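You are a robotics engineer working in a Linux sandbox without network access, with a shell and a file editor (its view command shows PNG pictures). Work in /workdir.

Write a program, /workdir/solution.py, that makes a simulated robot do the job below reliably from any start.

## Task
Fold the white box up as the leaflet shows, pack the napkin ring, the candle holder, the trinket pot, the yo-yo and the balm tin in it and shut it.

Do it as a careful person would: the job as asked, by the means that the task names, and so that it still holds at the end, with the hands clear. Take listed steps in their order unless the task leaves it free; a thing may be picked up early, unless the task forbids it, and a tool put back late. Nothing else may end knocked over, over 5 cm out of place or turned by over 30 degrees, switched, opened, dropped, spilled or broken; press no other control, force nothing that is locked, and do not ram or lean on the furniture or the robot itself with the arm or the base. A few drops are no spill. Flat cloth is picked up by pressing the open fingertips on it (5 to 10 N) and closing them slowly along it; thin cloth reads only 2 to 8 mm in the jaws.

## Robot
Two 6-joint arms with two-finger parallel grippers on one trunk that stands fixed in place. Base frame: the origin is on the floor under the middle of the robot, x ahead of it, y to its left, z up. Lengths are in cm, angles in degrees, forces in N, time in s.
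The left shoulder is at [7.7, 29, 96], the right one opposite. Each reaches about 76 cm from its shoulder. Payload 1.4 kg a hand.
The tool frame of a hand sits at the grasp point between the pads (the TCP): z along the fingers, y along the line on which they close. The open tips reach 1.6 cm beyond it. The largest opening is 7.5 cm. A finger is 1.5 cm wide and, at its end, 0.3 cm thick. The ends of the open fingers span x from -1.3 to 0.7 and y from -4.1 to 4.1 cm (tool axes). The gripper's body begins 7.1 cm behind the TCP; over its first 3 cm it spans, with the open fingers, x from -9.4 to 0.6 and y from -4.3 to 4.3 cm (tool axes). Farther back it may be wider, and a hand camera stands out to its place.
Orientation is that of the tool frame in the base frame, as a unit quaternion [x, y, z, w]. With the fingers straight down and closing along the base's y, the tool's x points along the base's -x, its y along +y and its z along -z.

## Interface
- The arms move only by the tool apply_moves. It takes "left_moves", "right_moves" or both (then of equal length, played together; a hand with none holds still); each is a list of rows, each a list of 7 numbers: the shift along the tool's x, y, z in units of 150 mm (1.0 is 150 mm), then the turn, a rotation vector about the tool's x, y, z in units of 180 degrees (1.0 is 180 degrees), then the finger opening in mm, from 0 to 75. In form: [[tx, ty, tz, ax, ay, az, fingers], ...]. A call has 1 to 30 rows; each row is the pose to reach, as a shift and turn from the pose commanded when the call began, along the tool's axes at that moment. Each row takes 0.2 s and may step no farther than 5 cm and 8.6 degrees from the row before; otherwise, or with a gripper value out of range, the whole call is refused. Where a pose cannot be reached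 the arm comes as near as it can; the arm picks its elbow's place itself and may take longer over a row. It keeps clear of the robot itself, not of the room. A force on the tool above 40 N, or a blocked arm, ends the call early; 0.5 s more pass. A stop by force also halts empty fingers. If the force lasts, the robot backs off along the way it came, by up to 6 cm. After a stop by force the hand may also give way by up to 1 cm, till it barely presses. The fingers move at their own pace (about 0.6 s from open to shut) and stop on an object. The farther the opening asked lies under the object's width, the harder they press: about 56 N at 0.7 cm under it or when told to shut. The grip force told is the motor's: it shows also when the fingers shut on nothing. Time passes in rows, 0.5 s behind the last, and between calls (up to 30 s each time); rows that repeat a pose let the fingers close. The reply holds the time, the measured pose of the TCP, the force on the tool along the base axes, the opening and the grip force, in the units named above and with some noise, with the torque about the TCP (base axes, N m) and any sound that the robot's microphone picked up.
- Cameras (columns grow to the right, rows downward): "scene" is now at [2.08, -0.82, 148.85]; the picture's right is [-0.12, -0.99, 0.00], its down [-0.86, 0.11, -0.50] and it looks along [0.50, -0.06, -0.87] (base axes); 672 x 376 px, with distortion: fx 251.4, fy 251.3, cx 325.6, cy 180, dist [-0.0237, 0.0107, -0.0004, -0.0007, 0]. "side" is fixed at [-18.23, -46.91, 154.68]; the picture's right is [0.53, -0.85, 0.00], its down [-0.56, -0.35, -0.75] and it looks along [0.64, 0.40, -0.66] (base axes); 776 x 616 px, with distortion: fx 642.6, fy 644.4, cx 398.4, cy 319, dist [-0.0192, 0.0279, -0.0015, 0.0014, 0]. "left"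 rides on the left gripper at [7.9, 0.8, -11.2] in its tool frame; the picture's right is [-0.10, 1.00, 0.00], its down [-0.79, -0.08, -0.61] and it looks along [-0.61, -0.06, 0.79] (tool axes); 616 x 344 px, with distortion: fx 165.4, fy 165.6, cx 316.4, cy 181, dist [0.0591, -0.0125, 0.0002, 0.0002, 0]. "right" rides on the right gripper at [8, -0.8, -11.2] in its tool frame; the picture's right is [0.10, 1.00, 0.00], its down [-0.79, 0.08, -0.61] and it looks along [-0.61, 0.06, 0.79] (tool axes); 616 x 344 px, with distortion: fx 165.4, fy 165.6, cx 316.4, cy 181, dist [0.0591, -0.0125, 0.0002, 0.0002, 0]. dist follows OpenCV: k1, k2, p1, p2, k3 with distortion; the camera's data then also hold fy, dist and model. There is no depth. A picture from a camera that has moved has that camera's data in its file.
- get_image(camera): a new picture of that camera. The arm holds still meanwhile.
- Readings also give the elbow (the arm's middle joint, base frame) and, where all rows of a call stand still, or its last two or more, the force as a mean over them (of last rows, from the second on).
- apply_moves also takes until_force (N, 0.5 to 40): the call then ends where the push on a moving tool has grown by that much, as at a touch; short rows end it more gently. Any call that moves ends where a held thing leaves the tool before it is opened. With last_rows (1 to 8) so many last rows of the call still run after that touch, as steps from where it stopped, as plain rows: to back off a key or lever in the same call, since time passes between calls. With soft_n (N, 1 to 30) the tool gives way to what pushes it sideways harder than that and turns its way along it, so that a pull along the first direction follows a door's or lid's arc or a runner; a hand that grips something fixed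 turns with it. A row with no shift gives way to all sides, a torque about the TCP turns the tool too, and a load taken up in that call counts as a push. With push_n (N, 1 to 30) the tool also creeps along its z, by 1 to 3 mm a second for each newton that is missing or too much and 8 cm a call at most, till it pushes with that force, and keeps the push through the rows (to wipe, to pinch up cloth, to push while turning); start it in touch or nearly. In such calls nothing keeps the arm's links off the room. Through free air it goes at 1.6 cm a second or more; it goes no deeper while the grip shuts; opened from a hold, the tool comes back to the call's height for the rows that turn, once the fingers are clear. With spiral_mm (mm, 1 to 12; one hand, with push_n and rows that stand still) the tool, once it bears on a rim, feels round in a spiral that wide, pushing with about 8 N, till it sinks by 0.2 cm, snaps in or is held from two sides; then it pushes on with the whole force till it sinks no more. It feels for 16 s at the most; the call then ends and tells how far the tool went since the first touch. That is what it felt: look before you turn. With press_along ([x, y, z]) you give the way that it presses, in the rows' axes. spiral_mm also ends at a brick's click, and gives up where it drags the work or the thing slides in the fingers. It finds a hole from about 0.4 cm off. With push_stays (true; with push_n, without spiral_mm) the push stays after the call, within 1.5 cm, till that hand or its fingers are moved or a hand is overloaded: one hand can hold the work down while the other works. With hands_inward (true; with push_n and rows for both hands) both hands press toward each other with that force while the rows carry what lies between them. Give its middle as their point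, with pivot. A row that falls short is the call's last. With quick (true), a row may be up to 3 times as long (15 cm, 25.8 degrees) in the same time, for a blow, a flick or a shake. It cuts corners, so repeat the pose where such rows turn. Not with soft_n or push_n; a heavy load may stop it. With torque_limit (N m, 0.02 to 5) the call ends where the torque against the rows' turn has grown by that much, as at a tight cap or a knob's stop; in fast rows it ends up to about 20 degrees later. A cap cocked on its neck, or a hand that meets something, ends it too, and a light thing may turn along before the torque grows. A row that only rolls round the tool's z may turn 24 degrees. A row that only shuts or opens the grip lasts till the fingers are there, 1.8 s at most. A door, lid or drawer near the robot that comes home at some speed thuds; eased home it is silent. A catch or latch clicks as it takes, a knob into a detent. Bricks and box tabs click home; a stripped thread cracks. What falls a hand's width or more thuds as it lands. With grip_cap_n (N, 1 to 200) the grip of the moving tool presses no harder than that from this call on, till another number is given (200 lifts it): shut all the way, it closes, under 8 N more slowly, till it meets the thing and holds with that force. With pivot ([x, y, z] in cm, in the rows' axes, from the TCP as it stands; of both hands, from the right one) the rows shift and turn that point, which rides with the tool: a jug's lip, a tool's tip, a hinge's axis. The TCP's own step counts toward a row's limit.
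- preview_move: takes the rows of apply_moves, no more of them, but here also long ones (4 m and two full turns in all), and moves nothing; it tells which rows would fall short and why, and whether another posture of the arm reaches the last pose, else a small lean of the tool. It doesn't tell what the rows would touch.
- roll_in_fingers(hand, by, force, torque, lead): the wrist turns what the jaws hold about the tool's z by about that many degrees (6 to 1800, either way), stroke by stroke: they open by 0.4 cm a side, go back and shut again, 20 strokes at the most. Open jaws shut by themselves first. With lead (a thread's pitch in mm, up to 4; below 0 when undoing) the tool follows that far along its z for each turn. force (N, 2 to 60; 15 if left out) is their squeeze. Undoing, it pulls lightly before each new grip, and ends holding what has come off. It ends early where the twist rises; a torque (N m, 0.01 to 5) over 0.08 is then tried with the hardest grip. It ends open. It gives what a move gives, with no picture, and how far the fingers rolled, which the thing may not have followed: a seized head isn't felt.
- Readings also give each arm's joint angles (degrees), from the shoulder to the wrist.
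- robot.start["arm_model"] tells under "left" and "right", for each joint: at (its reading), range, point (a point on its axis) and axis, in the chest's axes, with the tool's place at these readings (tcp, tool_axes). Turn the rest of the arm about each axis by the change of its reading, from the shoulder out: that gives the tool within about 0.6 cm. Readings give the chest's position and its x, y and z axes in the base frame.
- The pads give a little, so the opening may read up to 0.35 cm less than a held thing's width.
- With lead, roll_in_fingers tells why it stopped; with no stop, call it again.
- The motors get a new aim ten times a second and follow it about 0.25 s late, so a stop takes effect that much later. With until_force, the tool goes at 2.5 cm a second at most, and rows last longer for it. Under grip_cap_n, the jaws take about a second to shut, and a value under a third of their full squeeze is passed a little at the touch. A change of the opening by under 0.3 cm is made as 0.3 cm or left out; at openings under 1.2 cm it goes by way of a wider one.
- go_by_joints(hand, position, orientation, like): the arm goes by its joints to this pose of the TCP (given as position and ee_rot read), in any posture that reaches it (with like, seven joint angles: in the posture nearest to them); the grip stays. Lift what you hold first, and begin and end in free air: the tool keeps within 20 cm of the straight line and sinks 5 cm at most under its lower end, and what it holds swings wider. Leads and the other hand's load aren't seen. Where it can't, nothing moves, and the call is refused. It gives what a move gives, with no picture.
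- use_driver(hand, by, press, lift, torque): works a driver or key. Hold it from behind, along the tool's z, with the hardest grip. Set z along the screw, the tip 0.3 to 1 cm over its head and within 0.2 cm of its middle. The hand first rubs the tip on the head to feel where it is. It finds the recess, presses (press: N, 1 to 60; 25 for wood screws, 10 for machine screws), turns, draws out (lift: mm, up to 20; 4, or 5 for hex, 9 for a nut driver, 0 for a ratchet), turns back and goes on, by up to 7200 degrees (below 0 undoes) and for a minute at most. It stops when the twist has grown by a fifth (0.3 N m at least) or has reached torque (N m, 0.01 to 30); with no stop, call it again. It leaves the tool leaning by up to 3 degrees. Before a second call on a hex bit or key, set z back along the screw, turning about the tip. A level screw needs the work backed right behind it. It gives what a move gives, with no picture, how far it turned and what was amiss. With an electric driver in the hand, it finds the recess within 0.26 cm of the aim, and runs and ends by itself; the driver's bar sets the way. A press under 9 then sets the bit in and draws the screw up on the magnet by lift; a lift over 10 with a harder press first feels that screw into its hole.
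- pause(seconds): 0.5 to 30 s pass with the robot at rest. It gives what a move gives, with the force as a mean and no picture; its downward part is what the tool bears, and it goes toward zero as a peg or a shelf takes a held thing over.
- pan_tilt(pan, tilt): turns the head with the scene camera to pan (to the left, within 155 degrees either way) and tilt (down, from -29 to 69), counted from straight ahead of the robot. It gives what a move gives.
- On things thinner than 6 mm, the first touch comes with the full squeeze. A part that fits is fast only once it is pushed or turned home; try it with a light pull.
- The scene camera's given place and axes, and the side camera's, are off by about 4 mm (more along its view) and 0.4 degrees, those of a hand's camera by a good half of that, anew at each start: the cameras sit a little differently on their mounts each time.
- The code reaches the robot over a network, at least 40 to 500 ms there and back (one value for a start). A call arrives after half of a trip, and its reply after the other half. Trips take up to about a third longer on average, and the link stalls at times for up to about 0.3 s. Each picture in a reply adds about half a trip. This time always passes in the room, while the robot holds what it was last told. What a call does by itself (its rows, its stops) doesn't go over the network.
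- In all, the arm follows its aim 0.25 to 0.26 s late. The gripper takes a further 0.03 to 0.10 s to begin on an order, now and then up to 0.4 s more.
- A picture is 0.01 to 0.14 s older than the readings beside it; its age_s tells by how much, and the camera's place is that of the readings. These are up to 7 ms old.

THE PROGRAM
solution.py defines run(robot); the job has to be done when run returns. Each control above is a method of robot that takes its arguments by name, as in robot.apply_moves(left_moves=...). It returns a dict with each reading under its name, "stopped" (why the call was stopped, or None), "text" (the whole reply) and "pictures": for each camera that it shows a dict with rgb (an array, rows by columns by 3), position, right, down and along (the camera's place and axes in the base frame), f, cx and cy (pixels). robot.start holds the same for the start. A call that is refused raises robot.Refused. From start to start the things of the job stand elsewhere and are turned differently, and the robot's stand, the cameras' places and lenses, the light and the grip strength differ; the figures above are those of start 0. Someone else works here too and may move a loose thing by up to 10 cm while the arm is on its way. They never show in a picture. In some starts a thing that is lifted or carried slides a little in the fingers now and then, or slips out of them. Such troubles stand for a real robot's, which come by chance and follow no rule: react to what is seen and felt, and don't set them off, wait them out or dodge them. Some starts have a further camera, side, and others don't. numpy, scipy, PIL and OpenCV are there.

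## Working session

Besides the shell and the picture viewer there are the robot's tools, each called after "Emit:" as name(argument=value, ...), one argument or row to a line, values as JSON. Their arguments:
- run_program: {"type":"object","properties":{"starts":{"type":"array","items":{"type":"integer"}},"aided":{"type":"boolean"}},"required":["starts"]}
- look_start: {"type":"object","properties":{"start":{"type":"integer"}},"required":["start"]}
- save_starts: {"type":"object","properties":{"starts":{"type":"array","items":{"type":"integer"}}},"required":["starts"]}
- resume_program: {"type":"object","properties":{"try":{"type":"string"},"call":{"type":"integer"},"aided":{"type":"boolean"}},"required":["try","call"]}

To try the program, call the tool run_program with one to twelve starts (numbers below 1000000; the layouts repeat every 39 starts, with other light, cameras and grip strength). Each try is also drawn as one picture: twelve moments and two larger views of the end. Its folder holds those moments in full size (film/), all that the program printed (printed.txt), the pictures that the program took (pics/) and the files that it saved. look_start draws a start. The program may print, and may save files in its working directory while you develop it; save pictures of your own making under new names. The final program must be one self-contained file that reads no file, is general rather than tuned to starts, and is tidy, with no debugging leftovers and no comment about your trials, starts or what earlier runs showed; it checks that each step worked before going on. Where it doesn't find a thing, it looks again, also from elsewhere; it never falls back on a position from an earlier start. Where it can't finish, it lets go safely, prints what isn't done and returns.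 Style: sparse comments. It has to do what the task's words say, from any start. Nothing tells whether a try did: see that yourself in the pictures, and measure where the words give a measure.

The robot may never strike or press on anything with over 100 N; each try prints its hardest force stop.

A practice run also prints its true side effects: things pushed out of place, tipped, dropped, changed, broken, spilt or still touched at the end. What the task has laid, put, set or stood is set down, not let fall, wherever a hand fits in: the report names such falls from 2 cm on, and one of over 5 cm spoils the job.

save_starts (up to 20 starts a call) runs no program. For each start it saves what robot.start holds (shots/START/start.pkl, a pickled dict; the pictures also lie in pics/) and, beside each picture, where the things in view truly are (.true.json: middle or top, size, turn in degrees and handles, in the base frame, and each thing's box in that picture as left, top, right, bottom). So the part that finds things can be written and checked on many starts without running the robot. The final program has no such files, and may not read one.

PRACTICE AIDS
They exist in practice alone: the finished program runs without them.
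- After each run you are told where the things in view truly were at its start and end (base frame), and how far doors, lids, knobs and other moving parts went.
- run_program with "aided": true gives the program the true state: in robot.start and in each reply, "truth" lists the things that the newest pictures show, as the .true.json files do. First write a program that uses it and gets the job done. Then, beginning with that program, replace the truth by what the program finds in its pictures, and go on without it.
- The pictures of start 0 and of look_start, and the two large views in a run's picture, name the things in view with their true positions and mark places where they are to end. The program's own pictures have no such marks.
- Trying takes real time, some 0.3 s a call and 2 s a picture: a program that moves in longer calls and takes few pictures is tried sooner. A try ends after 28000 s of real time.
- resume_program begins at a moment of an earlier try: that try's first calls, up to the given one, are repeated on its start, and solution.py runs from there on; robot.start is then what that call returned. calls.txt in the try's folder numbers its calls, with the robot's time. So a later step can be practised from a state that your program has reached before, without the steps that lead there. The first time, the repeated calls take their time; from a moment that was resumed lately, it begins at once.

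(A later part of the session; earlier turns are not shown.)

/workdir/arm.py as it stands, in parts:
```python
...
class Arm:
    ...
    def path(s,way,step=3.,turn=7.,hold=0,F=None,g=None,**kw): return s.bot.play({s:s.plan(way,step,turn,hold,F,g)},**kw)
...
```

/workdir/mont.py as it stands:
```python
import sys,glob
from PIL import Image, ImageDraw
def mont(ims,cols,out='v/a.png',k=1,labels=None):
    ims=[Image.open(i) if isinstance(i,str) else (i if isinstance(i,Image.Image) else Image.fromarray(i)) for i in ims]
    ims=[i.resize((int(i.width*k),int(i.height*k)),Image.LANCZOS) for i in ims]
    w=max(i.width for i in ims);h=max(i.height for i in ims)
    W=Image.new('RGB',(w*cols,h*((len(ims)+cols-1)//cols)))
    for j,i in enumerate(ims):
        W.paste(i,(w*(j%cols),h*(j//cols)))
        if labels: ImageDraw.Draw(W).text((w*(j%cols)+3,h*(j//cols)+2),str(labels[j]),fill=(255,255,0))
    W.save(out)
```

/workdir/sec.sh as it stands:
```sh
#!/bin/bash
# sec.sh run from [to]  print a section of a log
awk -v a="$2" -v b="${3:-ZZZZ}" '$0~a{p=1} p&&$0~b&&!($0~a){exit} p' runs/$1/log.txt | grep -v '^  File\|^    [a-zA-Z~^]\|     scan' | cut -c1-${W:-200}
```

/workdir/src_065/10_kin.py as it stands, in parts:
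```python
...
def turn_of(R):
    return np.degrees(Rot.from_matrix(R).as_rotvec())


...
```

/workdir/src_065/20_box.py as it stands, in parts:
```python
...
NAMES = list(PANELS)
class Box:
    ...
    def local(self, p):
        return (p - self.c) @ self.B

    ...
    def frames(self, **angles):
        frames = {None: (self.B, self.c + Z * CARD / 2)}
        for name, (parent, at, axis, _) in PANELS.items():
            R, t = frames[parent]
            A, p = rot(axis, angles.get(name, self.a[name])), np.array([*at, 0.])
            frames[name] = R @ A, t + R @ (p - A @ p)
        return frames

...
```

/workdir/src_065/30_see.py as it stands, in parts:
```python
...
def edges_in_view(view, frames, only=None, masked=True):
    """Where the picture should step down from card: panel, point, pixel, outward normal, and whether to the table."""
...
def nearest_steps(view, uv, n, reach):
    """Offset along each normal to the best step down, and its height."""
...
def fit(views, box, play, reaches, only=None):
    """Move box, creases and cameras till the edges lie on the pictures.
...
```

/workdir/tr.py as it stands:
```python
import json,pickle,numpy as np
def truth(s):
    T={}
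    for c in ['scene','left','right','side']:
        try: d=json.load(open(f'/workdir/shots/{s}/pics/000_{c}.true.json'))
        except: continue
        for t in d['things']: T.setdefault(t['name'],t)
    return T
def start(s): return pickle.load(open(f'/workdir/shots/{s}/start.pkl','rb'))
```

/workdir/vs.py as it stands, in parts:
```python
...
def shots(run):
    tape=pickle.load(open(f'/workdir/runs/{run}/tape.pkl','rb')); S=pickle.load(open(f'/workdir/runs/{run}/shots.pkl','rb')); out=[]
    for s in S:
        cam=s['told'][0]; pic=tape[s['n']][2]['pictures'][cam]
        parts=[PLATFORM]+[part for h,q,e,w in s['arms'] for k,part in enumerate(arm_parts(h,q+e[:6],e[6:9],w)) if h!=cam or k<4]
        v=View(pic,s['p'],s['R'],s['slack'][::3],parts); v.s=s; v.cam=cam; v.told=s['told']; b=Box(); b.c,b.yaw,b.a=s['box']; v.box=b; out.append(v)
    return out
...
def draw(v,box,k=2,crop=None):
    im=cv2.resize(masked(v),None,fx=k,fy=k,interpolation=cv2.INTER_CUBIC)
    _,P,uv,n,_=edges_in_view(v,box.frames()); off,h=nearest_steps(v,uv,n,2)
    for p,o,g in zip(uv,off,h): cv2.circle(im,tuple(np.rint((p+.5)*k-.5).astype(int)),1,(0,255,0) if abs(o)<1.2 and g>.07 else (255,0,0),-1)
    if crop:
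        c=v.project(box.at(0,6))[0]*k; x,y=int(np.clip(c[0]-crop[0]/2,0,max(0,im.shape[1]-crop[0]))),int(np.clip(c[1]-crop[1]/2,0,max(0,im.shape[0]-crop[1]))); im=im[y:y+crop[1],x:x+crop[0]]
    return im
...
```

```bash
cd /workdir && grep -n 'sight\|misfit\|== learn\|holds' runs/065_start5/log.txt | cut -c1-140 | head -50; grep ' look ' runs/065_start5/log.txt | cut -c1-110 | sed -n '14,40p'
```

```text
3:  sight scene 1.0 301 [0.3  0.35 0.39 0.23 0.28 0.12]
4:     misfit before [-1.3  -0.49 -7.89 -0.5   0.87  1.  ] rms 0.15
5:== learn left #3 t=4 real=6
7:  sight left 1.0 241 [0.09 0.14 0.07 0.19 0.18 0.06]
8:     misfit before [-6.18 -0.56 -7.57  4.16 12.92  2.38] rms 0.15
10:  sight left 0.99 255 [0.04 0.06 0.07 0.13 0.12 0.05]
11:     misfit before [ 1.6  -6.15  2.25 -0.82 -4.29  4.3 ] rms 0.28
12:== learn right #10 t=15 real=21
14:  sight right 0.97 267 [0.05 0.05 0.1  0.12 0.15 0.07]
15:     misfit before [-22.36  -1.9   -5.44 -16.96  -4.67   6.84] rms 0.26
17:  sight right 1.0 261 [0.06 0.04 0.06 0.11 0.13 0.07]
18:     misfit before [ 2.08 -3.91  3.56  2.91 -3.88 -0.17] rms 0.38
55:     holds | r [  6.37 -12.43   0.44] e[-0.13 -0.23 -0.27] F[0.2, -1.1, 12.1] w0.0 9.4 
69:  sight scene 1.0 303 [0.29 0.43 0.31 0.28 0.25 0.13]
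70:     misfit before [-0.21 -0.35 -1.2  -0.4   0.11 -0.3 ] rms 0.36
71:== learn right #103 t=160 real=235
73:  sight right 1.0 237 [0.05 0.07 0.08 0.13 0.12 0.07]
74:     misfit before [ 0.33  0.57 -0.69  0.41 -0.1  -0.26] rms 0.35
76:  sight right 1.0 261 [0.07 0.04 0.06 0.12 0.14 0.08]
77:     misfit before [ 0.24 -0.05  1.89  0.41 -0.44 -0.41] rms 0.39
79:  sight right 1.0 257 [0.07 0.04 0.1  0.14 0.16 0.06]
80:     misfit before [-1.45  1.03  1.96  0.65 -1.65 -2.21] rms 0.42
82:  sight right 1.0 209 [0.09 0.04 0.04 0.11 0.19 0.07]
83:     misfit before [-0.14  2.07 -1.57  0.01 -0.5  -0.72] rms 0.46
84:== learn left #117 t=186 real=263
86:  sight left 0.98 238 [0.1  0.12 0.06 0.17 0.19 0.05]
87:     misfit before [-1.3   1.63 -1.77  2.61 -0.43  2.06] rms 0.56
89:  sight left 0.98 177 [0.12 0.06 0.08 0.11 0.24 0.08]
90:     misfit before [ 1.38 -1.49  0.44  0.57 -0.37 -0.44] rms 0.55
92:  sight left 0.99 170 [0.13 0.05 0.05 0.12 0.24 0.11]
93:     misfit before [-9.02 -2.52  1.02  0.96  1.59  1.53] rms 0.64
95:  sight left 0.99 160 [0.15 0.14 0.1  0.17 0.3  0.18]
96:     misfit before [-1.22  0.6  -0.03 -1.48  0.7  -0.98] rms 0.65
98:  sight left 0.97 182 [0.13 0.05 0.08 0.11 0.22 0.15]
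99:     misfit before [ 0.41 -1.94  1.39  0.74 -0.57  0.3 ] rms 0.65
101:  sight left 0.99 121 [0.2  0.09 0.09 0.18 0.41 0.14]
102:     misfit before [-1.84  0.62 -0.38  3.26 -1.21  0.29] rms 0.73
126:     holds | r [ 3.63 -2.5  -0.24] e[-0.37 -0.5  -0.99] F[-3.2, -5.7, 28.0] w0.0 39.6 
190:     holds | r [ 3.62 -2.47 -0.16] e[-0.38 -0.47 -0.91] F[-3.3, -5.4, 27.4] w0.0 39.8 
257:     holds | r [ 3.67 -2.33 -0.14] e[-0.33 -0.33 -0.89] F[-5.7, -7.4, 27.4] w0.0 40.1 
323:     holds | r [ 3.68 -2.36 -0.01] e[-0.32 -0.36 -0.76] F[-4.2, -6.4, 27.2] w0.0 39.8 
389:     holds | r [ 3.45 -2.46 -0.37] e[-0.55 -0.46 -1.12] F[-4.7, -8.4, 27.5] w0.0 39.9 
434:     holds | r [ 3.6  -2.38 -0.23] e[-0.4  -0.38 -0.98] F[-2.7, -5.8, 28.0] w0.0 39.5 
   #109 look s 1.00/267 moved 0.01 [38.49 19.27] 0.3 err [-1.51  0.67] 1.3
   #112 look s 1.00/297 moved 0.01 [38.52 19.3 ] 0.4 err [-1.48  0.7 ] 1.4
   #115 look s 1.00/263 moved 0.01 [38.59 19.23] 0.5 err [-1.41  0.63] 1.5
   #120 look s 1.00/238 moved 0.01 [38.58 19.22] 0.5 err [-1.42  0.62] 1.5
   #123 look s 1.00/266 moved 0.02 [38.51 19.25] 0.5 err [-1.49  0.65] 1.5
   #126 look s 1.00/263 moved 0.02 [38.5  19.27] 0.5 err [-1.5   0.67] 1.5
   #129 look s 1.00/255 moved 0.03 [38.6  19.23] 0.5 err [-1.4   0.63] 1.5
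   #132 look s 1.00/239 moved 0.01 [38.57 19.22] 0.5 err [-1.43  0.62] 1.5
   #135 look s 0.99/183 moved 0.02 [38.6  19.21] 0.4 err [-1.4   0.61] 1.4
   #139 look l 0.94/80 moved 0.17 [38.79 19.2 ] 0.5 err [-1.21  0.6 ] 1.5 | inner 4 (0.0)
   #149 look l 0.91/74 moved 0.16 [38.86 19.08] 0.6 err [-1.14  0.58] 1.6 | inner 19 (18.6)
   #152 look l 0.99/76 moved 0.57 [38.95 18.66] 0.1 err [-1.05  0.16] 1.1 | side R -3 (0.1)
   #162 look l 0.99/76 moved 0.33 [39.17 18.83] 0.3 err [-1.03  0.43] 0.3 | side R 17 (16.8)
   #165 look l 0.99/67 moved 0.81 [38.64 18.76] 1.4 err [-1.56  0.36] 1.4 | side L 22 (0.1)
   #169 look r 0.71/121 moved 0.51 [38.61 19.12] 0.8 err [-1.59  0.72] 0.8
  poor look ('left',) 0.95 21 [0.07 0.19 0.97]
   #175 look s l 0.99/77 moved 0.32 [38.88 19.07] 0.6 err [-1.42  0.57] 0.6 | side L 2 (0.1)
  poor look ('left',) 0.99 68 [0.01 0.21 0.07]
   #189 look s l 0.99/160 moved 0.20 [38.95 19.24] 0.7 err [-1.45  0.54] 0.7 | side L 2 (0.1) | front ear L -2
  poor look ('left',) 0.97 36 [0.07 0.16 0.79]
   #193 look s l 0.99/95 moved 0.04 [38.96 19.22] 0.8 err [-1.44  0.52] 0.8 | side L 2 (0.1) | front ear L -0 
  poor look ('left',) 0.99 67 [0.01 0.2  0.08]
   #207 look s l 0.99/157 moved 0.23 [39.07 19.38] 1.0 err [-1.33  0.58] 1.0 | side L -1 (0.1) | front ear L 0
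  poor look ('left',) 0.97 35 [0.07 0.17 0.8 ]
   #211 look s l 0.99/93 moved 0.05 [39.04 19.37] 1.0 err [-1.36  0.57] 1.0 | side L 2 (0.1) | front ear L -0 
  poor look ('left',) 0.99 66 [0.01 0.21 0.1 ]
   #226 look s l 0.99/154 moved 0.21 [39.15 19.5 ] 1.2 err [-1.35  0.6 ] 1.2 | side L -0 (0.1) | front ear L -
```

```bash
cd /workdir && for s in 35 4 28; do grep -B4 -A9 "is not in the fingers" runs/065_start$s/log.txt | grep -v scan | cut -c1-150 | head -14; echo; done; grep -B12 -A3 'passed its limit' runs/065_start28/log.txt | cut -c1-180 | head -24
```

```text
   #424 inside yo-yo [35.52 12.79 74.3 ] 0.89 err [ 0.12 -0.11] in box [-3.68  4.84  1.3 ] tilt 0
== pick napkin ring right 29 21 #424 t=669 real=1026
   #426 right napkin ring [ 41.22 -11.26  74.  ] 0.54 err [-0.18 -0.16] in box [  2.73 -19.06   0.9 ] tilt 0
     gripped | r [  2.3  -19.14   1.05] e[0.13 0.1  0.05] F[0.3, 0.9, 0.5] w0.0 18.0 
  FAILED Moved('the napkin ring is not in the fingers')
   #435 look s 0.99/285 moved 0.18 [39.17  8.14] -0.2 err [0.17 0.14] 0.8
   #437 look r 0.98/139 moved 0.27 [38.98  8.04] 0.0 err [-0.02  0.04] 1.0
   #437 inside napkin ring [43.78  3.24 74.3 ] 0.08 err [ 9.48 18.14] in box [ -4.3  -22.98   0.9 ] tilt 0
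   #437 inside balm tin [42.57 12.54 74.3 ] 0.87 err [-0.13 -0.26] in box [3.62 4.86 1.1 ] tilt 0
   #437 inside yo-yo [35.37 12.84 74.3 ] 0.89 err [-0.03 -0.06] in box [-3.68  4.84  1.3 ] tilt 0
   #437 inside candle holder [42.58  5.04 74.3 ] 0.59 err [-0.12  0.34] in box [ 3.76 -3.23  1.2 ] tilt 0
   #439 scene napkin ring [ 34.58 -14.74  74.  ] 0.71 err [0.28 0.16] in box [ -4.3  -22.98   0.9 ] tilt 0
== pick napkin ring right 28 21 #439 t=698 real=1057
   #441 right napkin ring [ 33.9  -15.18  74.  ] 0.56 err [-0.4  -0.28] in box [ -4.3  -22.98   0.9 ] tilt 0

   #20 scene trinket pot [31.24  4.92 74.  ] 0.82 err [-0.36  0.22] in box [-22.7   -8.69   1.  ] tilt 0
== pick yo-yo right 44 22 #20 t=28 real=42
   #22 right yo-yo [39.38  2.46 74.  ] 0.85 err [-0.52  0.06] in box [-17.46 -15.52   1.  ] tilt 0
     gripped | r [-17.72 -15.43   1.04] e[ 0.14  0.04 -0.06] F[0.1, 0.0, 1.1] w0.06 0.0 
  FAILED Moved('the yo-yo is not in the fingers')
   #32 look s 1.00/298 moved 0.01 [44.15 25.6 ] 37.5 err [-0.35  0.3 ] 0.5
   #33 scene balm tin [29.58 -9.08 74.  ] 0.87 err [-0.02  0.12] in box [-32.66 -18.59   0.8 ] tilt 0
   #33 scene yo-yo [40.66 -5.74 74.  ] 0.92 err [-0.34  0.26] in box [-21.63 -22.89   1.  ] tilt 0
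   #33 scene candle holder [55.48 -9.42 74.  ] 0.62 err [0.28 0.18] in box [-12.46 -34.31   0.9 ] tilt 0
   #33 scene napkin ring [ 41.66 -13.5   74.  ] 0.68 err [-0.24  0.3 ] in box [-25.61 -29.66   0.9 ] tilt 0
   #33 scene trinket pot [31.18  4.92 74.  ] 0.79 err [-0.42  0.22] in box [-22.7   -8.69   1.  ] tilt 0
== pick trinket pot right 54 22 #33 t=53 real=66
   #35 right trinket pot [31.06  4.56 74.  ] 0.79 err [-0.54 -0.14] in box [-22.7   -8.69   1.  ] tilt 0
     gripped | r [-23.15  -8.73   1.1 ] e[ 0.04  0.   -0.1 ] F[-0.2, -1.3, 0.9] w4.38 9.4 

   #379 inside balm tin [43.18 12.81 74.3 ] 0.90 err [-0.62 -0.09] in box [3.42 4.86 1.1 ] tilt 0
== pick candle holder right 7 21 #379 t=640 real=888
   #381 right candle holder [ 39.14 -25.54  74.  ] 0.71 err [-0.46 -0.14] in box [ -0.12 -33.51   0.9 ] tilt 0
     gripped | r [ -0.41 -33.84   0.92] e[-0.07  0.02 -0.18] F[0.5, -0.8, -0.4] w0.0 0.0 
  FAILED Moved('the candle holder is not in the fingers')
   #390 look s 0.99/288 moved 0.18 [39.75  8.27] -0.2 err [-0.55  0.17] 0.8
   #392 look r 0.98/141 moved 0.20 [39.56  8.23] -0.1 err [-0.74  0.13] 0.9
   #392 inside candle holder [40.76  9.12 74.3 ] 0.01 err [-5.34 34.72] in box [  6.39 -33.59   0.9 ] tilt 0
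   #392 inside balm tin [43.17 13.02 74.3 ] 0.89 err [-0.63  0.12] in box [3.42 4.86 1.1 ] tilt 0
   #392 inside yo-yo [35.97 12.73 74.3 ] 0.83 err [-0.73  0.03] in box [-3.68  4.54  1.3 ] tilt 0
   #394 scene candle holder [ 46.16 -25.66  74.  ] 0.77 err [ 0.06 -0.06] in box [  6.39 -33.59   0.9 ] tilt 0
== pick candle holder right 6 21 #394 t=672 real=924
   #396 right candle holder [ 45.72 -25.7   74.  ] 0.69 err [-0.38 -0.1 ] in box [  6.39 -33.59   0.9 ] tilt 0
     gripped | r [  6.23 -33.96   0.94] e[ 0.   -0.05 -0.16] F[-0.8, 0.1, 2.3] w5.28 11.7 

     shut flap 19.6 | l [-0.09 29.96 -0.18] e[-0.09  0.11 -0.35] F[3.7, 0.8, 19.9] w4.25 10.2 
     15 flap 39.8 | l [-0.08 29.88  0.57] e[-0.08  0.18 -0.28] F[1.5, 1.4, 14.8] w3.81 14.5 
     30 flap 55.0 | l [-0.07 29.48  1.06] e[-0.07 -0.01 -0.3 ] F[-0.3, 2.2, 14.6] w3.74 10.8 
     44 flap 69.6 | l [-0.11 29.11  1.44] e[-0.11 -0.07 -0.33] F[5.3, -0.4, 13.8] w3.67 7.3 
     scan flap 30 support 33
   #471 look l 0.92/140 moved 0.21 [38.83 -0.94] 0.0 err [-0.57  0.36] 0.0 | flap 31 (32.5)
== pry wing R #471 t=817 real=1092
     scan wing R -4 support 30
   #474 look l 0.96/128 moved 0.24 [38.82 -1.18] 0.0 err [-0.58  0.12] 0.0 | wing R -3 (0.3)
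     shut wing R 0.2 | l [ 9.43 20.6  -0.19] e[ 0.16  0.1  -0.36] F[-0.6, 0.2, 18.4] w4.29 14.4 
     15 wing R 19.4 | l [ 9.13 20.48  0.53] e[ 0.01 -0.02 -0.33] F[1.4, -0.4, 21.0] w4.25 11.5 
     30 wing R 8.9 | l [ 8.23 20.4   0.43] e[-0.68 -0.1  -0.95] F[-1.2, 0.5, 6.9] w0.9 0.2 
  !! stopped in row 2 (left hand): the force on the tool passed its limit at 40 N (the readings are from after the stop); the commanded pose is now the measured one
  FAILED Blocked('stopped in row 2 (left hand): the force on the tool passed its limit at 40 N (the readings are from after the stop); the commanded pose is now the measured one')
     scan wing R -4 support 30
   #490 look s 0.89/259 moved 1.48 [38.43 -1.39] 4.1 err [-0.47  0.21] 1.1 | wing R -1 (8.7)
== tow 39.0 -1.5 #490 t=852 real=1125
```

```bash
cd /workdir && cat > /tmp/t1.py <<'EOF'
import sys; sys.path.insert(0,'/workdir')
from vs import *
V=shots('065_start5')
ims=[]
for v in V:
    if v.s['n'] in (162,165): ims.append(draw(v,v.box,1))
V=shots('065_start35')
for v in [v for v in V if v.s['tag']=='press'][:2]:
    box=v.box; box.a.update(back=88,lid=92); fit([v],box,np.r_[1,1,2,np.full(14,1)],[8,5,3,2])
    ims.append(draw(v,box,3,(616,344)) if v.cam=='scene' else draw(v,box,2,(616,344)))
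cv2.imwrite('/workdir/v/a.png',np.vstack([np.hstack(ims[:2]),np.hstack(ims[2:])])[...,::-1])
EOF
python3 /tmp/t1.py
```

```text
(no output)
```

View /workdir/v/a.png

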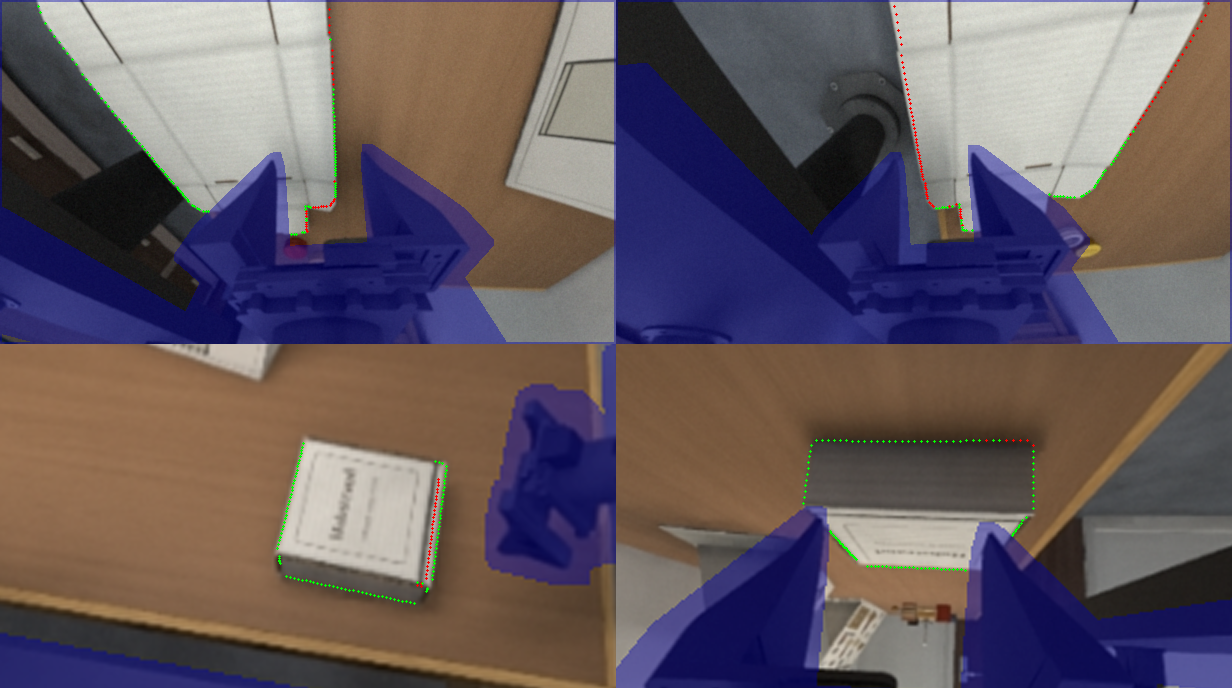

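```bash
cd /workdir && cat > /tmp/t1.py <<'EOF'
import sys; sys.path.insert(0,'/workdir')
from vs import *
from collections import Counter
for run in ('065_start35','065_start28'):
  V=shots(run)
  vs=[v for v in V if v.s['tag']=='press'][:2]
  box=vs[0].box; box.a.update(back=90,lid=90); fit(vs,box,np.r_[1,1,2,np.full(14,1)],[8,5,3,2]); print({k:round(v) for k,v in box.a.items()})
  for v in vs:
    k,P,uv,n,bare=edges_in_view(v,box.frames()); off,h=nearest_steps(v,uv,n,2); f=(abs(off)<1.2)&(h>.07)
    print(v.cam,'miss',Counter(NAMES[i] for i in k[bare&~f]),'hit',Counter(NAMES[i] for i in k[f]))
    print(box.local(P[bare&~f])[::8])
EOF
python3 /tmp/t1.py
```

```text
{'floor': 0, 'front': 89, 'rim': 90, 'inner': 90, 'back': 89, 'lid': 90, 'flap': 89, 'side L': 90, 'front ear L': 90, 'back ear L': 83, 'wing L': 101, 'side R': 90, 'front ear R': 90, 'back ear R': 86, 'wing R': 93}
scene miss Counter({'inner': 30}) hit Counter({'side L': 34, 'rim': 33, 'lid': 31, 'front': 5, 'back': 4, 'side R': 1})
[[ 5.3  -7.46  5.3 ]
 [ 1.7  -7.46  5.3 ]
 [-1.9  -7.46  5.3 ]
 [-5.5  -7.46  5.3 ]]
right miss Counter({'front': 10}) hit Counter({'front': 46, 'lid': 28, 'side L': 8, 'rim': 1, 'side R': 1})
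[[-7.75 -8.05  0.45]
 [-7.75 -8.12  4.5 ]]
{'floor': 0, 'front': 89, 'rim': 90, 'inner': 90, 'back': 89, 'lid': 90, 'flap': 89, 'side L': 90, 'front ear L': 90, 'back ear L': 85, 'wing L': 93, 'side R': 90, 'front ear R': 90, 'back ear R': 89, 'wing R': 95}
scene miss Counter({'inner': 29, 'side R': 1}) hit Counter({'side L': 34, 'rim': 33, 'lid': 31, 'side R': 19, 'front': 7, 'back': 4})
[[ 5.75 -7.49  5.3 ]
 [ 2.15 -7.49  5.3 ]
 [-1.45 -7.49  5.3 ]
 [-5.05 -7.49  5.3 ]]
right miss Counter({'side R': 11, 'front': 8}) hit Counter({'front': 48, 'lid': 29, 'side R': 10, 'side L': 3, 'rim': 1})
[[-7.4  -7.98  0.02]
 [ 7.5  -2.32  5.27]
 [ 7.5   1.28  5.27]]
```

```bash
cd /workdir && cat > /tmp/t1.py <<'EOF'
import sys; sys.path.insert(0,'/workdir')
from vs import *
TRUE={'front':'front wall','rim':'wall top','inner':'inner wall','back':'back wall','lid':'lid','flap':'lid flap','side L':'left side','side R':'right side','front ear L':'left front ear','front ear R':'right front ear','back ear L':'left back ear','back ear R':'right back ear','wing L':'left lid wing','wing R':'right lid wing'}
for run in ('065_start5','065_start0','065_start28','065_start35'):
  V=shots(run); print(run)
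  for v in [v for v in V if v.cam!='scene' and v.s['tag'].startswith(('pry','steady','sweep'))][:9]:
    box=v.box; T=v.s['T']
    for k,n in TRUE.items(): box.a[k]=T[n]['now']
    p0,R0=v.p.copy(),v.R.copy(); v.slack=np.r_[.01,.01,2,1,1,.01]
    sh,c,H=fit([v],box,np.r_[1,1,2,np.full(14,.1)],[8,8,5,3,2,2])
    print(' ',v.s['n'],v.s['tag'][:14],round(sh,2),c,'dz',(v.p-p0)[2].round(2),'turn',turn_of(v.R@R0.T)[:2],'sd',np.sqrt(np.diag(np.linalg.inv(H)))[19:22])
EOF
python3 /tmp/t1.py
```

```text
065_start5
  68 steady right 6 0.99 199 dz 0.03 turn [ 0.05 -0.04] sd [0.04 0.09 0.16]
  75 steady right 6 0.94 119 dz -0.01 turn [ 0.01 -0.41] sd [0.04 0.08 0.15]
  80 steady right 6 0.94 121 dz -0.02 turn [ 0.03 -0.45] sd [0.04 0.08 0.15]
  88 steady right 6 0.97 187 dz -0.04 turn [ 0.21 -0.13] sd [0.03 0.09 0.12]
  96 steady right 6 0.97 116 dz 0.18 turn [0.39 0.03] sd [0.05 0.09 0.17]
  139 pry inner 0.99 133 dz -0.22 turn [ 1.   -0.08] sd [0.14 0.12 0.46]
  149 pry inner 0.98 128 dz -0.32 turn [ 0.89 -0.11] sd [0.13 0.12 0.42]
  152 pry side R 0.99 135 dz -0.06 turn [ 0.98 -0.08] sd [0.14 0.2  0.35]
  162 pry side R 0.99 132 dz 0.05 turn [ 0.82 -0.25] sd [0.15 0.2  0.33]
065_start0
  62 steady right 6 0.99 223 dz -0.03 turn [-0.03 -0.17] sd [0.05 0.1  0.13]
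  69 steady right 6 0.94 162 dz 0.14 turn [ 0.17 -0.29] sd [0.04 0.08 0.14]
  73 steady right 6 0.95 159 dz 0.08 turn [ 0.18 -0.38] sd [0.04 0.08 0.16]
  77 steady right 6 0.96 157 dz 0.05 turn [ 0.23 -0.34] sd [0.04 0.08 0.17]
  82 steady right 6 0.95 158 dz 0.05 turn [ 0.32 -0.29] sd [0.04 0.09 0.18]
  89 steady right 6 0.95 159 dz 0.05 turn [ 0.24 -0.21] sd [0.04 0.09 0.18]
  97 steady right 6 0.98 188 dz -0.1 turn [ 0.19 -0.22] sd [0.03 0.09 0.12]
  104 steady right 6 0.98 116 dz 0.15 turn [0.23 0.06] sd [0.05 0.09 0.16]
  110 steady right 6 0.98 115 dz 0.2 turn [0.2  0.06] sd [0.05 0.09 0.17]
065_start28
  45 steady right 6 0.99 191 dz -0.08 turn [-0.   -0.02] sd [0.04 0.09 0.16]
  54 steady right 6 0.94 106 dz 0.21 turn [-0.05 -0.07] sd [0.04 0.08 0.17]
  61 steady right 6 0.93 116 dz 0.23 turn [-0.15 -0.09] sd [0.05 0.08 0.17]
  69 steady right 6 0.97 194 dz 0.05 turn [0.04 0.1 ] sd [0.03 0.09 0.12]
  77 steady right 6 0.97 114 dz 0.17 turn [0.19 0.22] sd [0.04 0.09 0.14]
  84 steady right 6 0.98 117 dz 0.27 turn [0.01 0.25] sd [0.04 0.08 0.13]
  127 pry inner 0.98 132 dz -0.07 turn [0.73 0.07] sd [0.14 0.12 0.45]
  137 pry inner 0.98 130 dz -0.23 turn [ 0.63 -0.11] sd [0.13 0.12 0.39]
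  140 pry side R 0.99 135 dz -0.0 turn [ 0.62 -0.17] sd [0.12 0.19 0.3 ]
065_start35
  62 steady right 6 0.99 230 dz 0.19 turn [-0.05 -0.18] sd [0.07 0.13 0.11]
  69 steady right 6 0.95 140 dz -0.11 turn [-0.19 -0.61] sd [0.04 0.08 0.12]
  73 steady right 6 0.95 162 dz -0.17 turn [-0.22 -0.71] sd [0.04 0.09 0.13]
  77 steady right 6 0.93 158 dz -0.14 turn [-0.13 -0.73] sd [0.04 0.08 0.16]
  81 steady right 6 0.93 156 dz -0.13 turn [-0.05 -0.65] sd [0.04 0.08 0.17]
  87 steady right 6 0.84 140 dz -0.12 turn [ 0.07 -0.5 ] sd [0.04 0.08 0.17]
  95 steady right 6 0.98 158 dz -0.15 turn [-0.19 -0.26] sd [0.07 0.13 0.35]
  102 steady right 6 0.96 122 dz -0.01 turn [ 0.02 -0.34] sd [0.03 0.08 0.24]
  106 steady right 6 0.96 120 dz -0.01 turn [ 0.04 -0.39] sd [0.02 0.07 0.22]
```

```bash
cd /workdir && for s in 28 0 35 4 21; do grep -A4 '== lift' runs/065_start$s/log.txt | grep 'look\|pinched\|lifted' | cut -c1-150; done; for s in 28 0 35 4 21; do echo "# $s"; grep -A12 '== ease' runs/065_start$s/log.txt | grep 'out side\|look' | cut -c1-150; grep -B3 '== ease side R' runs/065_start$s/log.txt | grep look | cut -c1-150;  W=60 ./sec.sh 065_start$s '== seat' '== tow' | awk '{printf "%s;", $0} END{print ""}' | sed 's/  */ /g; s/| l[^;]*//g; s/front//g'; done
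```

```text
   #619 look l 0.86/113 moved 0.23 [38.69 -1.15] -0.1 err [-0.71  0.15] -0.1 | flap 100 (52.1)
     pinched flap 52.0 | l [-0.09 27.39  2.36] e[-0.09  0.01 -0.15] F[-2.4, -0.1, -0.3] w0.0 27.5 
   #642 look l 0.93/167 moved 0.31 [38.87 -1.05] -0.1 err [-0.53  0.25] -0.1 | flap 51 (52.0)
     pinched flap 50.7 | l [ 0.06 29.33  1.92] e[ 0.06  0.01 -0.08] F[0.5, 1.9, -1.1] w0.26 13.3 
     lifted back 0.1 lid -0.1 flap 46.0 | l [ 0.39 15.77 19.94] e[ 0.39 -0.07  0.26] F[0.6, 2.5, -0.2] w0.26 13.5 
   #620 look l 0.81/96 moved 0.41 [38.71 -0.79] -1.7 err [-0.09  0.71] 0.3 | flap 48 (49.4)
     pinched flap 47.4 | l [-0.06 29.34  1.86] e[-0.06 -0.06 -0.09] F[1.7, 2.6, 1.8] w0.26 14.3 
     lifted back -0.0 lid 0.0 flap 47.1 | l [ 0.37 16.15 19.77] e[0.37 0.23 0.05] F[-2.3, 4.5, -1.3] w0.26 11.3 
   #631 look l 0.81/96 moved 0.33 [38.97 -1.27] -1.9 err [-0.03  0.23] 0.1 | flap 47 (48.6)
     pinched flap 46.4 | l [ 0.13 29.39  1.86] e[ 0.13 -0.04 -0.05] F[-0.7, 1.3, 3.0] w0.27 12.6 
     lifted back -0.0 lid 0.0 flap 44.5 | l [ 0.51 16.04 19.96] e[0.51 0.07 0.23] F[-3.4, 5.5, -2.3] w0.27 13.0 
   #640 look l 0.78/106 moved 0.38 [38.4  -0.52] 1.1 err [-0.5   0.18] 0.1 | flap 50 (50.9)
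     pinched flap 50.2 | l [-0.09 29.25  1.85] e[-0.09 -0.08 -0.15] F[1.3, 3.0, 0.2] w0.26 12.7 
     lifted back -0.0 lid 0.0 flap 47.2 | l [ 0.26 15.91 19.78] e[0.26 0.07 0.1 ] F[-2.0, 5.1, -1.5] w0.26 12.9 
   #695 look l 0.82/97 moved 0.31 [39.08 -0.86] 1.6 err [ 0.78 -0.16] -0.4 | flap 50 (50.6)
     pinched flap 49.5 | l [-0.2  29.28  1.86] e[-0.2  -0.06 -0.13] F[-1.7, 1.7, 0.4] w0.25 13.2 
     lifted back -0.0 lid 0.0 flap 47.0 | l [ 0.19 16.04 19.9 ] e[0.19 0.17 0.21] F[-0.9, 2.5, -0.6] w0.25 14.0 
# 28
     out side R 86.6 | r [ 7.56 -3.01  4.23] e[0.03 0.19 0.13] F[-7.6, -6.6, 1.1] w0.0 37.1 
  poor look ('right',) 0.98 57 [0.01 0.09 0.05]
   #306 look s r 0.99/158 moved 0.06 [40.36 18.35] -0.0 err [-0.64  0.25] 1.0 | side L 85 (84.5) | side R 87 (86.6)
  poor look ('right',) 0.48 36 [0.09 0.05 1.21]
   #309 look s r 0.84/212 moved 0.06 [40.37 18.41] -0.0 err [-0.63  0.31] 1.0 | front 1 (0.1) | inner 16 (18.9)
   #298 look s r 0.99/150 moved 0.33 [40.33 18.33] -0.1 err [-0.67  0.23] 0.9 | side L 85 (84.5) | side R 91 (90.7)
== seat #318 t=529 real=689; !! stopped in row 4 (right hand): the held thing left the ; press  90.5 rim 69.7 inner 104.5 ; close  90.5 rim 68.5 inner 110.1 ; press  90.5 rim 81.1 inner 99.3 ; ease  90.5 rim 89.4 inner 91.1 ; close  90.4 rim 89.9 inner 90.7 ; press  90.4 rim 89.9 inner 90.7 ; ease  90.5 rim 91.2 inner 89.3 ; open  89.4 rim 90.1 inner 89.1 ;
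# 0
     out side R 85.2 | r [ 7.74 -3.11  4.36] e[0.21 0.09 0.26] F[-6.9, -5.1, 1.2] w0.0 39.0 
  poor look ('right',) 0.98 54 [0.01 0.15 0.05]
   #339 look s r 0.99/162 moved 0.03 [39.13 18.11] -1.2 err [-0.27  0.71] 0.8 | side L 85 (84.6) | side R 85 (85.2)
  poor look ('right',) 0.93 69 [0.09 0.04 0.94]
   #342 look s r 0.98/238 moved 0.09 [39.11 18.18] -1.3 err [-0.29  0.78] 0.7 | front 1 (0.2) | inner 17 (19.1)
   #331 look s r 0.99/151 moved 0.18 [39.12 18.11] -1.3 err [-0.28  0.61] 0.7 | side L 85 (84.6) | side R 90 (89.8)
== seat #351 t=524 real=771; !! stopped in row 4 (right hand): the held thing left the ; press  90.4 rim 70.9 inner 101.1 ; close  90.4 rim 68.8 inner 111.2 ; press  90.3 rim 84.6 inner 95.9 ; ease  90.5 rim 89.8 inner 90.7 ; close  90.3 rim 90.1 inner 90.4 ; press  90.3 rim 90.2 inner 90.3 ; ease  90.5 rim 91.1 inner 89.4 ; open  89.4 rim 89.8 inner 89.4 ;
# 35
     out side R 86.9 | r [ 7.6  -2.98  4.31] e[0.07 0.22 0.21] F[-5.7, -4.5, 0.6] w0.0 36.3 
  poor look ('right',) 0.98 58 [0.01 0.12 0.05]
   #336 look s r 0.99/158 moved 0.05 [39.63 19.19] -0.5 err [0.03 0.19] 0.5 | side L 85 (85.0) | side R 87 (86.9)
  poor look ('right',) 0.5 38 [0.08 0.04 1.16]
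   #339 look s r 0.82/193 moved 0.11 [39.62 19.28] -0.6 err [0.02 0.28] 0.4 | front 1 (0.2) | inner 15 (17.5)
   #328 look s r 0.99/145 moved 0.32 [39.6  19.18] -0.5 err [-0.    0.18] 0.5 | side L 86 (85.0) | side R 91 (90.7)
== seat #348 t=533 real=797; !! stopped in row 6 (right hand): the held thing left the ; press  90.5 rim 69.0 inner 106.6 ; close  90.0 rim 72.1 inner 108.1 ; press  90.0 rim 72.6 inner 107.6 ; ease  90.5 rim 87.9 inner 92.7 ; close  89.6 rim 87.1 inner 93.4 ; press  89.8 rim 87.2 inner 93.4 ; ease  90.5 rim 89.5 inner 91.0 ; open  89.4 rim 88.2 inner 91.0 ;
# 4
     out side R 84.2 | r [ 7.72 -3.23  4.24] e[ 0.19 -0.03  0.14] F[-9.6, -7.7, 1.3] w0.0 39.6 
   #361 look r 0.98/60 moved 0.11 [39.67 21.58] 2.9 err [-0.23  0.18] -0.1 | side L 85 (84.4) | side R 85 (84.2)
  poor look ('right',) 0.88 65 [0.09 0.06 0.97]
   #364 look s r 0.96/222 moved 0.11 [39.59 21.62] 2.9 err [-0.31  0.22] -0.1 | front 0 (0.3) | inner 29 (29.5)
   #354 look s r 0.99/137 moved 0.25 [39.59 21.56] 2.8 err [-0.31  0.16] -0.2 | side L 85 (84.4) | side R 90 (89.6)
== seat #373 t=563 real=866; !! stopped in row 1 (right hand): the held thing left the ; press  90.4 rim 70.3 inner 102.3 ; !! stopped in row 5 (right hand): the held thing left the ; close  90.1 rim 68.3 inner 111.7 ; press  90.1 rim 68.4 inner 111.6 ; ease  90.5 rim 88.9 inner 91.6 ; close  90.0 rim 88.9 inner 91.6 ; press  90.0 rim 88.9 inner 91.6 ; ease  90.5 rim 89.8 inner 90.5 ; open  89.4 rim 88.6 inner 90.6 ;
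# 21
     out side R 85.5 | r [ 7.65 -3.01  4.27] e[0.12 0.19 0.17] F[-7.4, -5.4, 0.7] w0.0 41.1 
  poor look ('right',) 0.99 70 [0.01 0.14 0.04]
   #418 look s r 0.99/170 moved 0.04 [39.76 18.78] 0.3 err [ 0.96 -0.22] -0.7 | side L 89 (88.6) | side R 86 (85.5)
  poor look ('right',) 0.43 33 [0.09 0.05 1.18]
   #421 look s r 0.82/199 moved 0.05 [39.75 18.82] 0.3 err [ 0.95 -0.18] -0.7 | front -1 (0.2) | inner 19 (17.6)
   #410 look s r 0.99/147 moved 0.29 [39.73 18.77] 0.3 err [ 0.93 -0.23] -0.7 | side L 89 (88.6) | side R 90 (89.8)
== seat #430 t=613 real=934; !! stopped in row 1 (right hand): the held thing left the ; press  90.0 rim 71.7 inner 100.1 ; !! stopped in row 6 (right hand): the held thing left the ; close  90.1 rim 68.5 inner 111.5 ; press  90.1 rim 68.6 inner 111.4 ; ease  90.5 rim 89.4 inner 91.1 ; close  89.8 rim 89.7 inner 90.9 ; press  89.8 rim 89.7 inner 90.9 ; ease  90.5 rim 90.4 inner 89.8 ; open  89.4 rim 89.4 inner 89.8 ;
```

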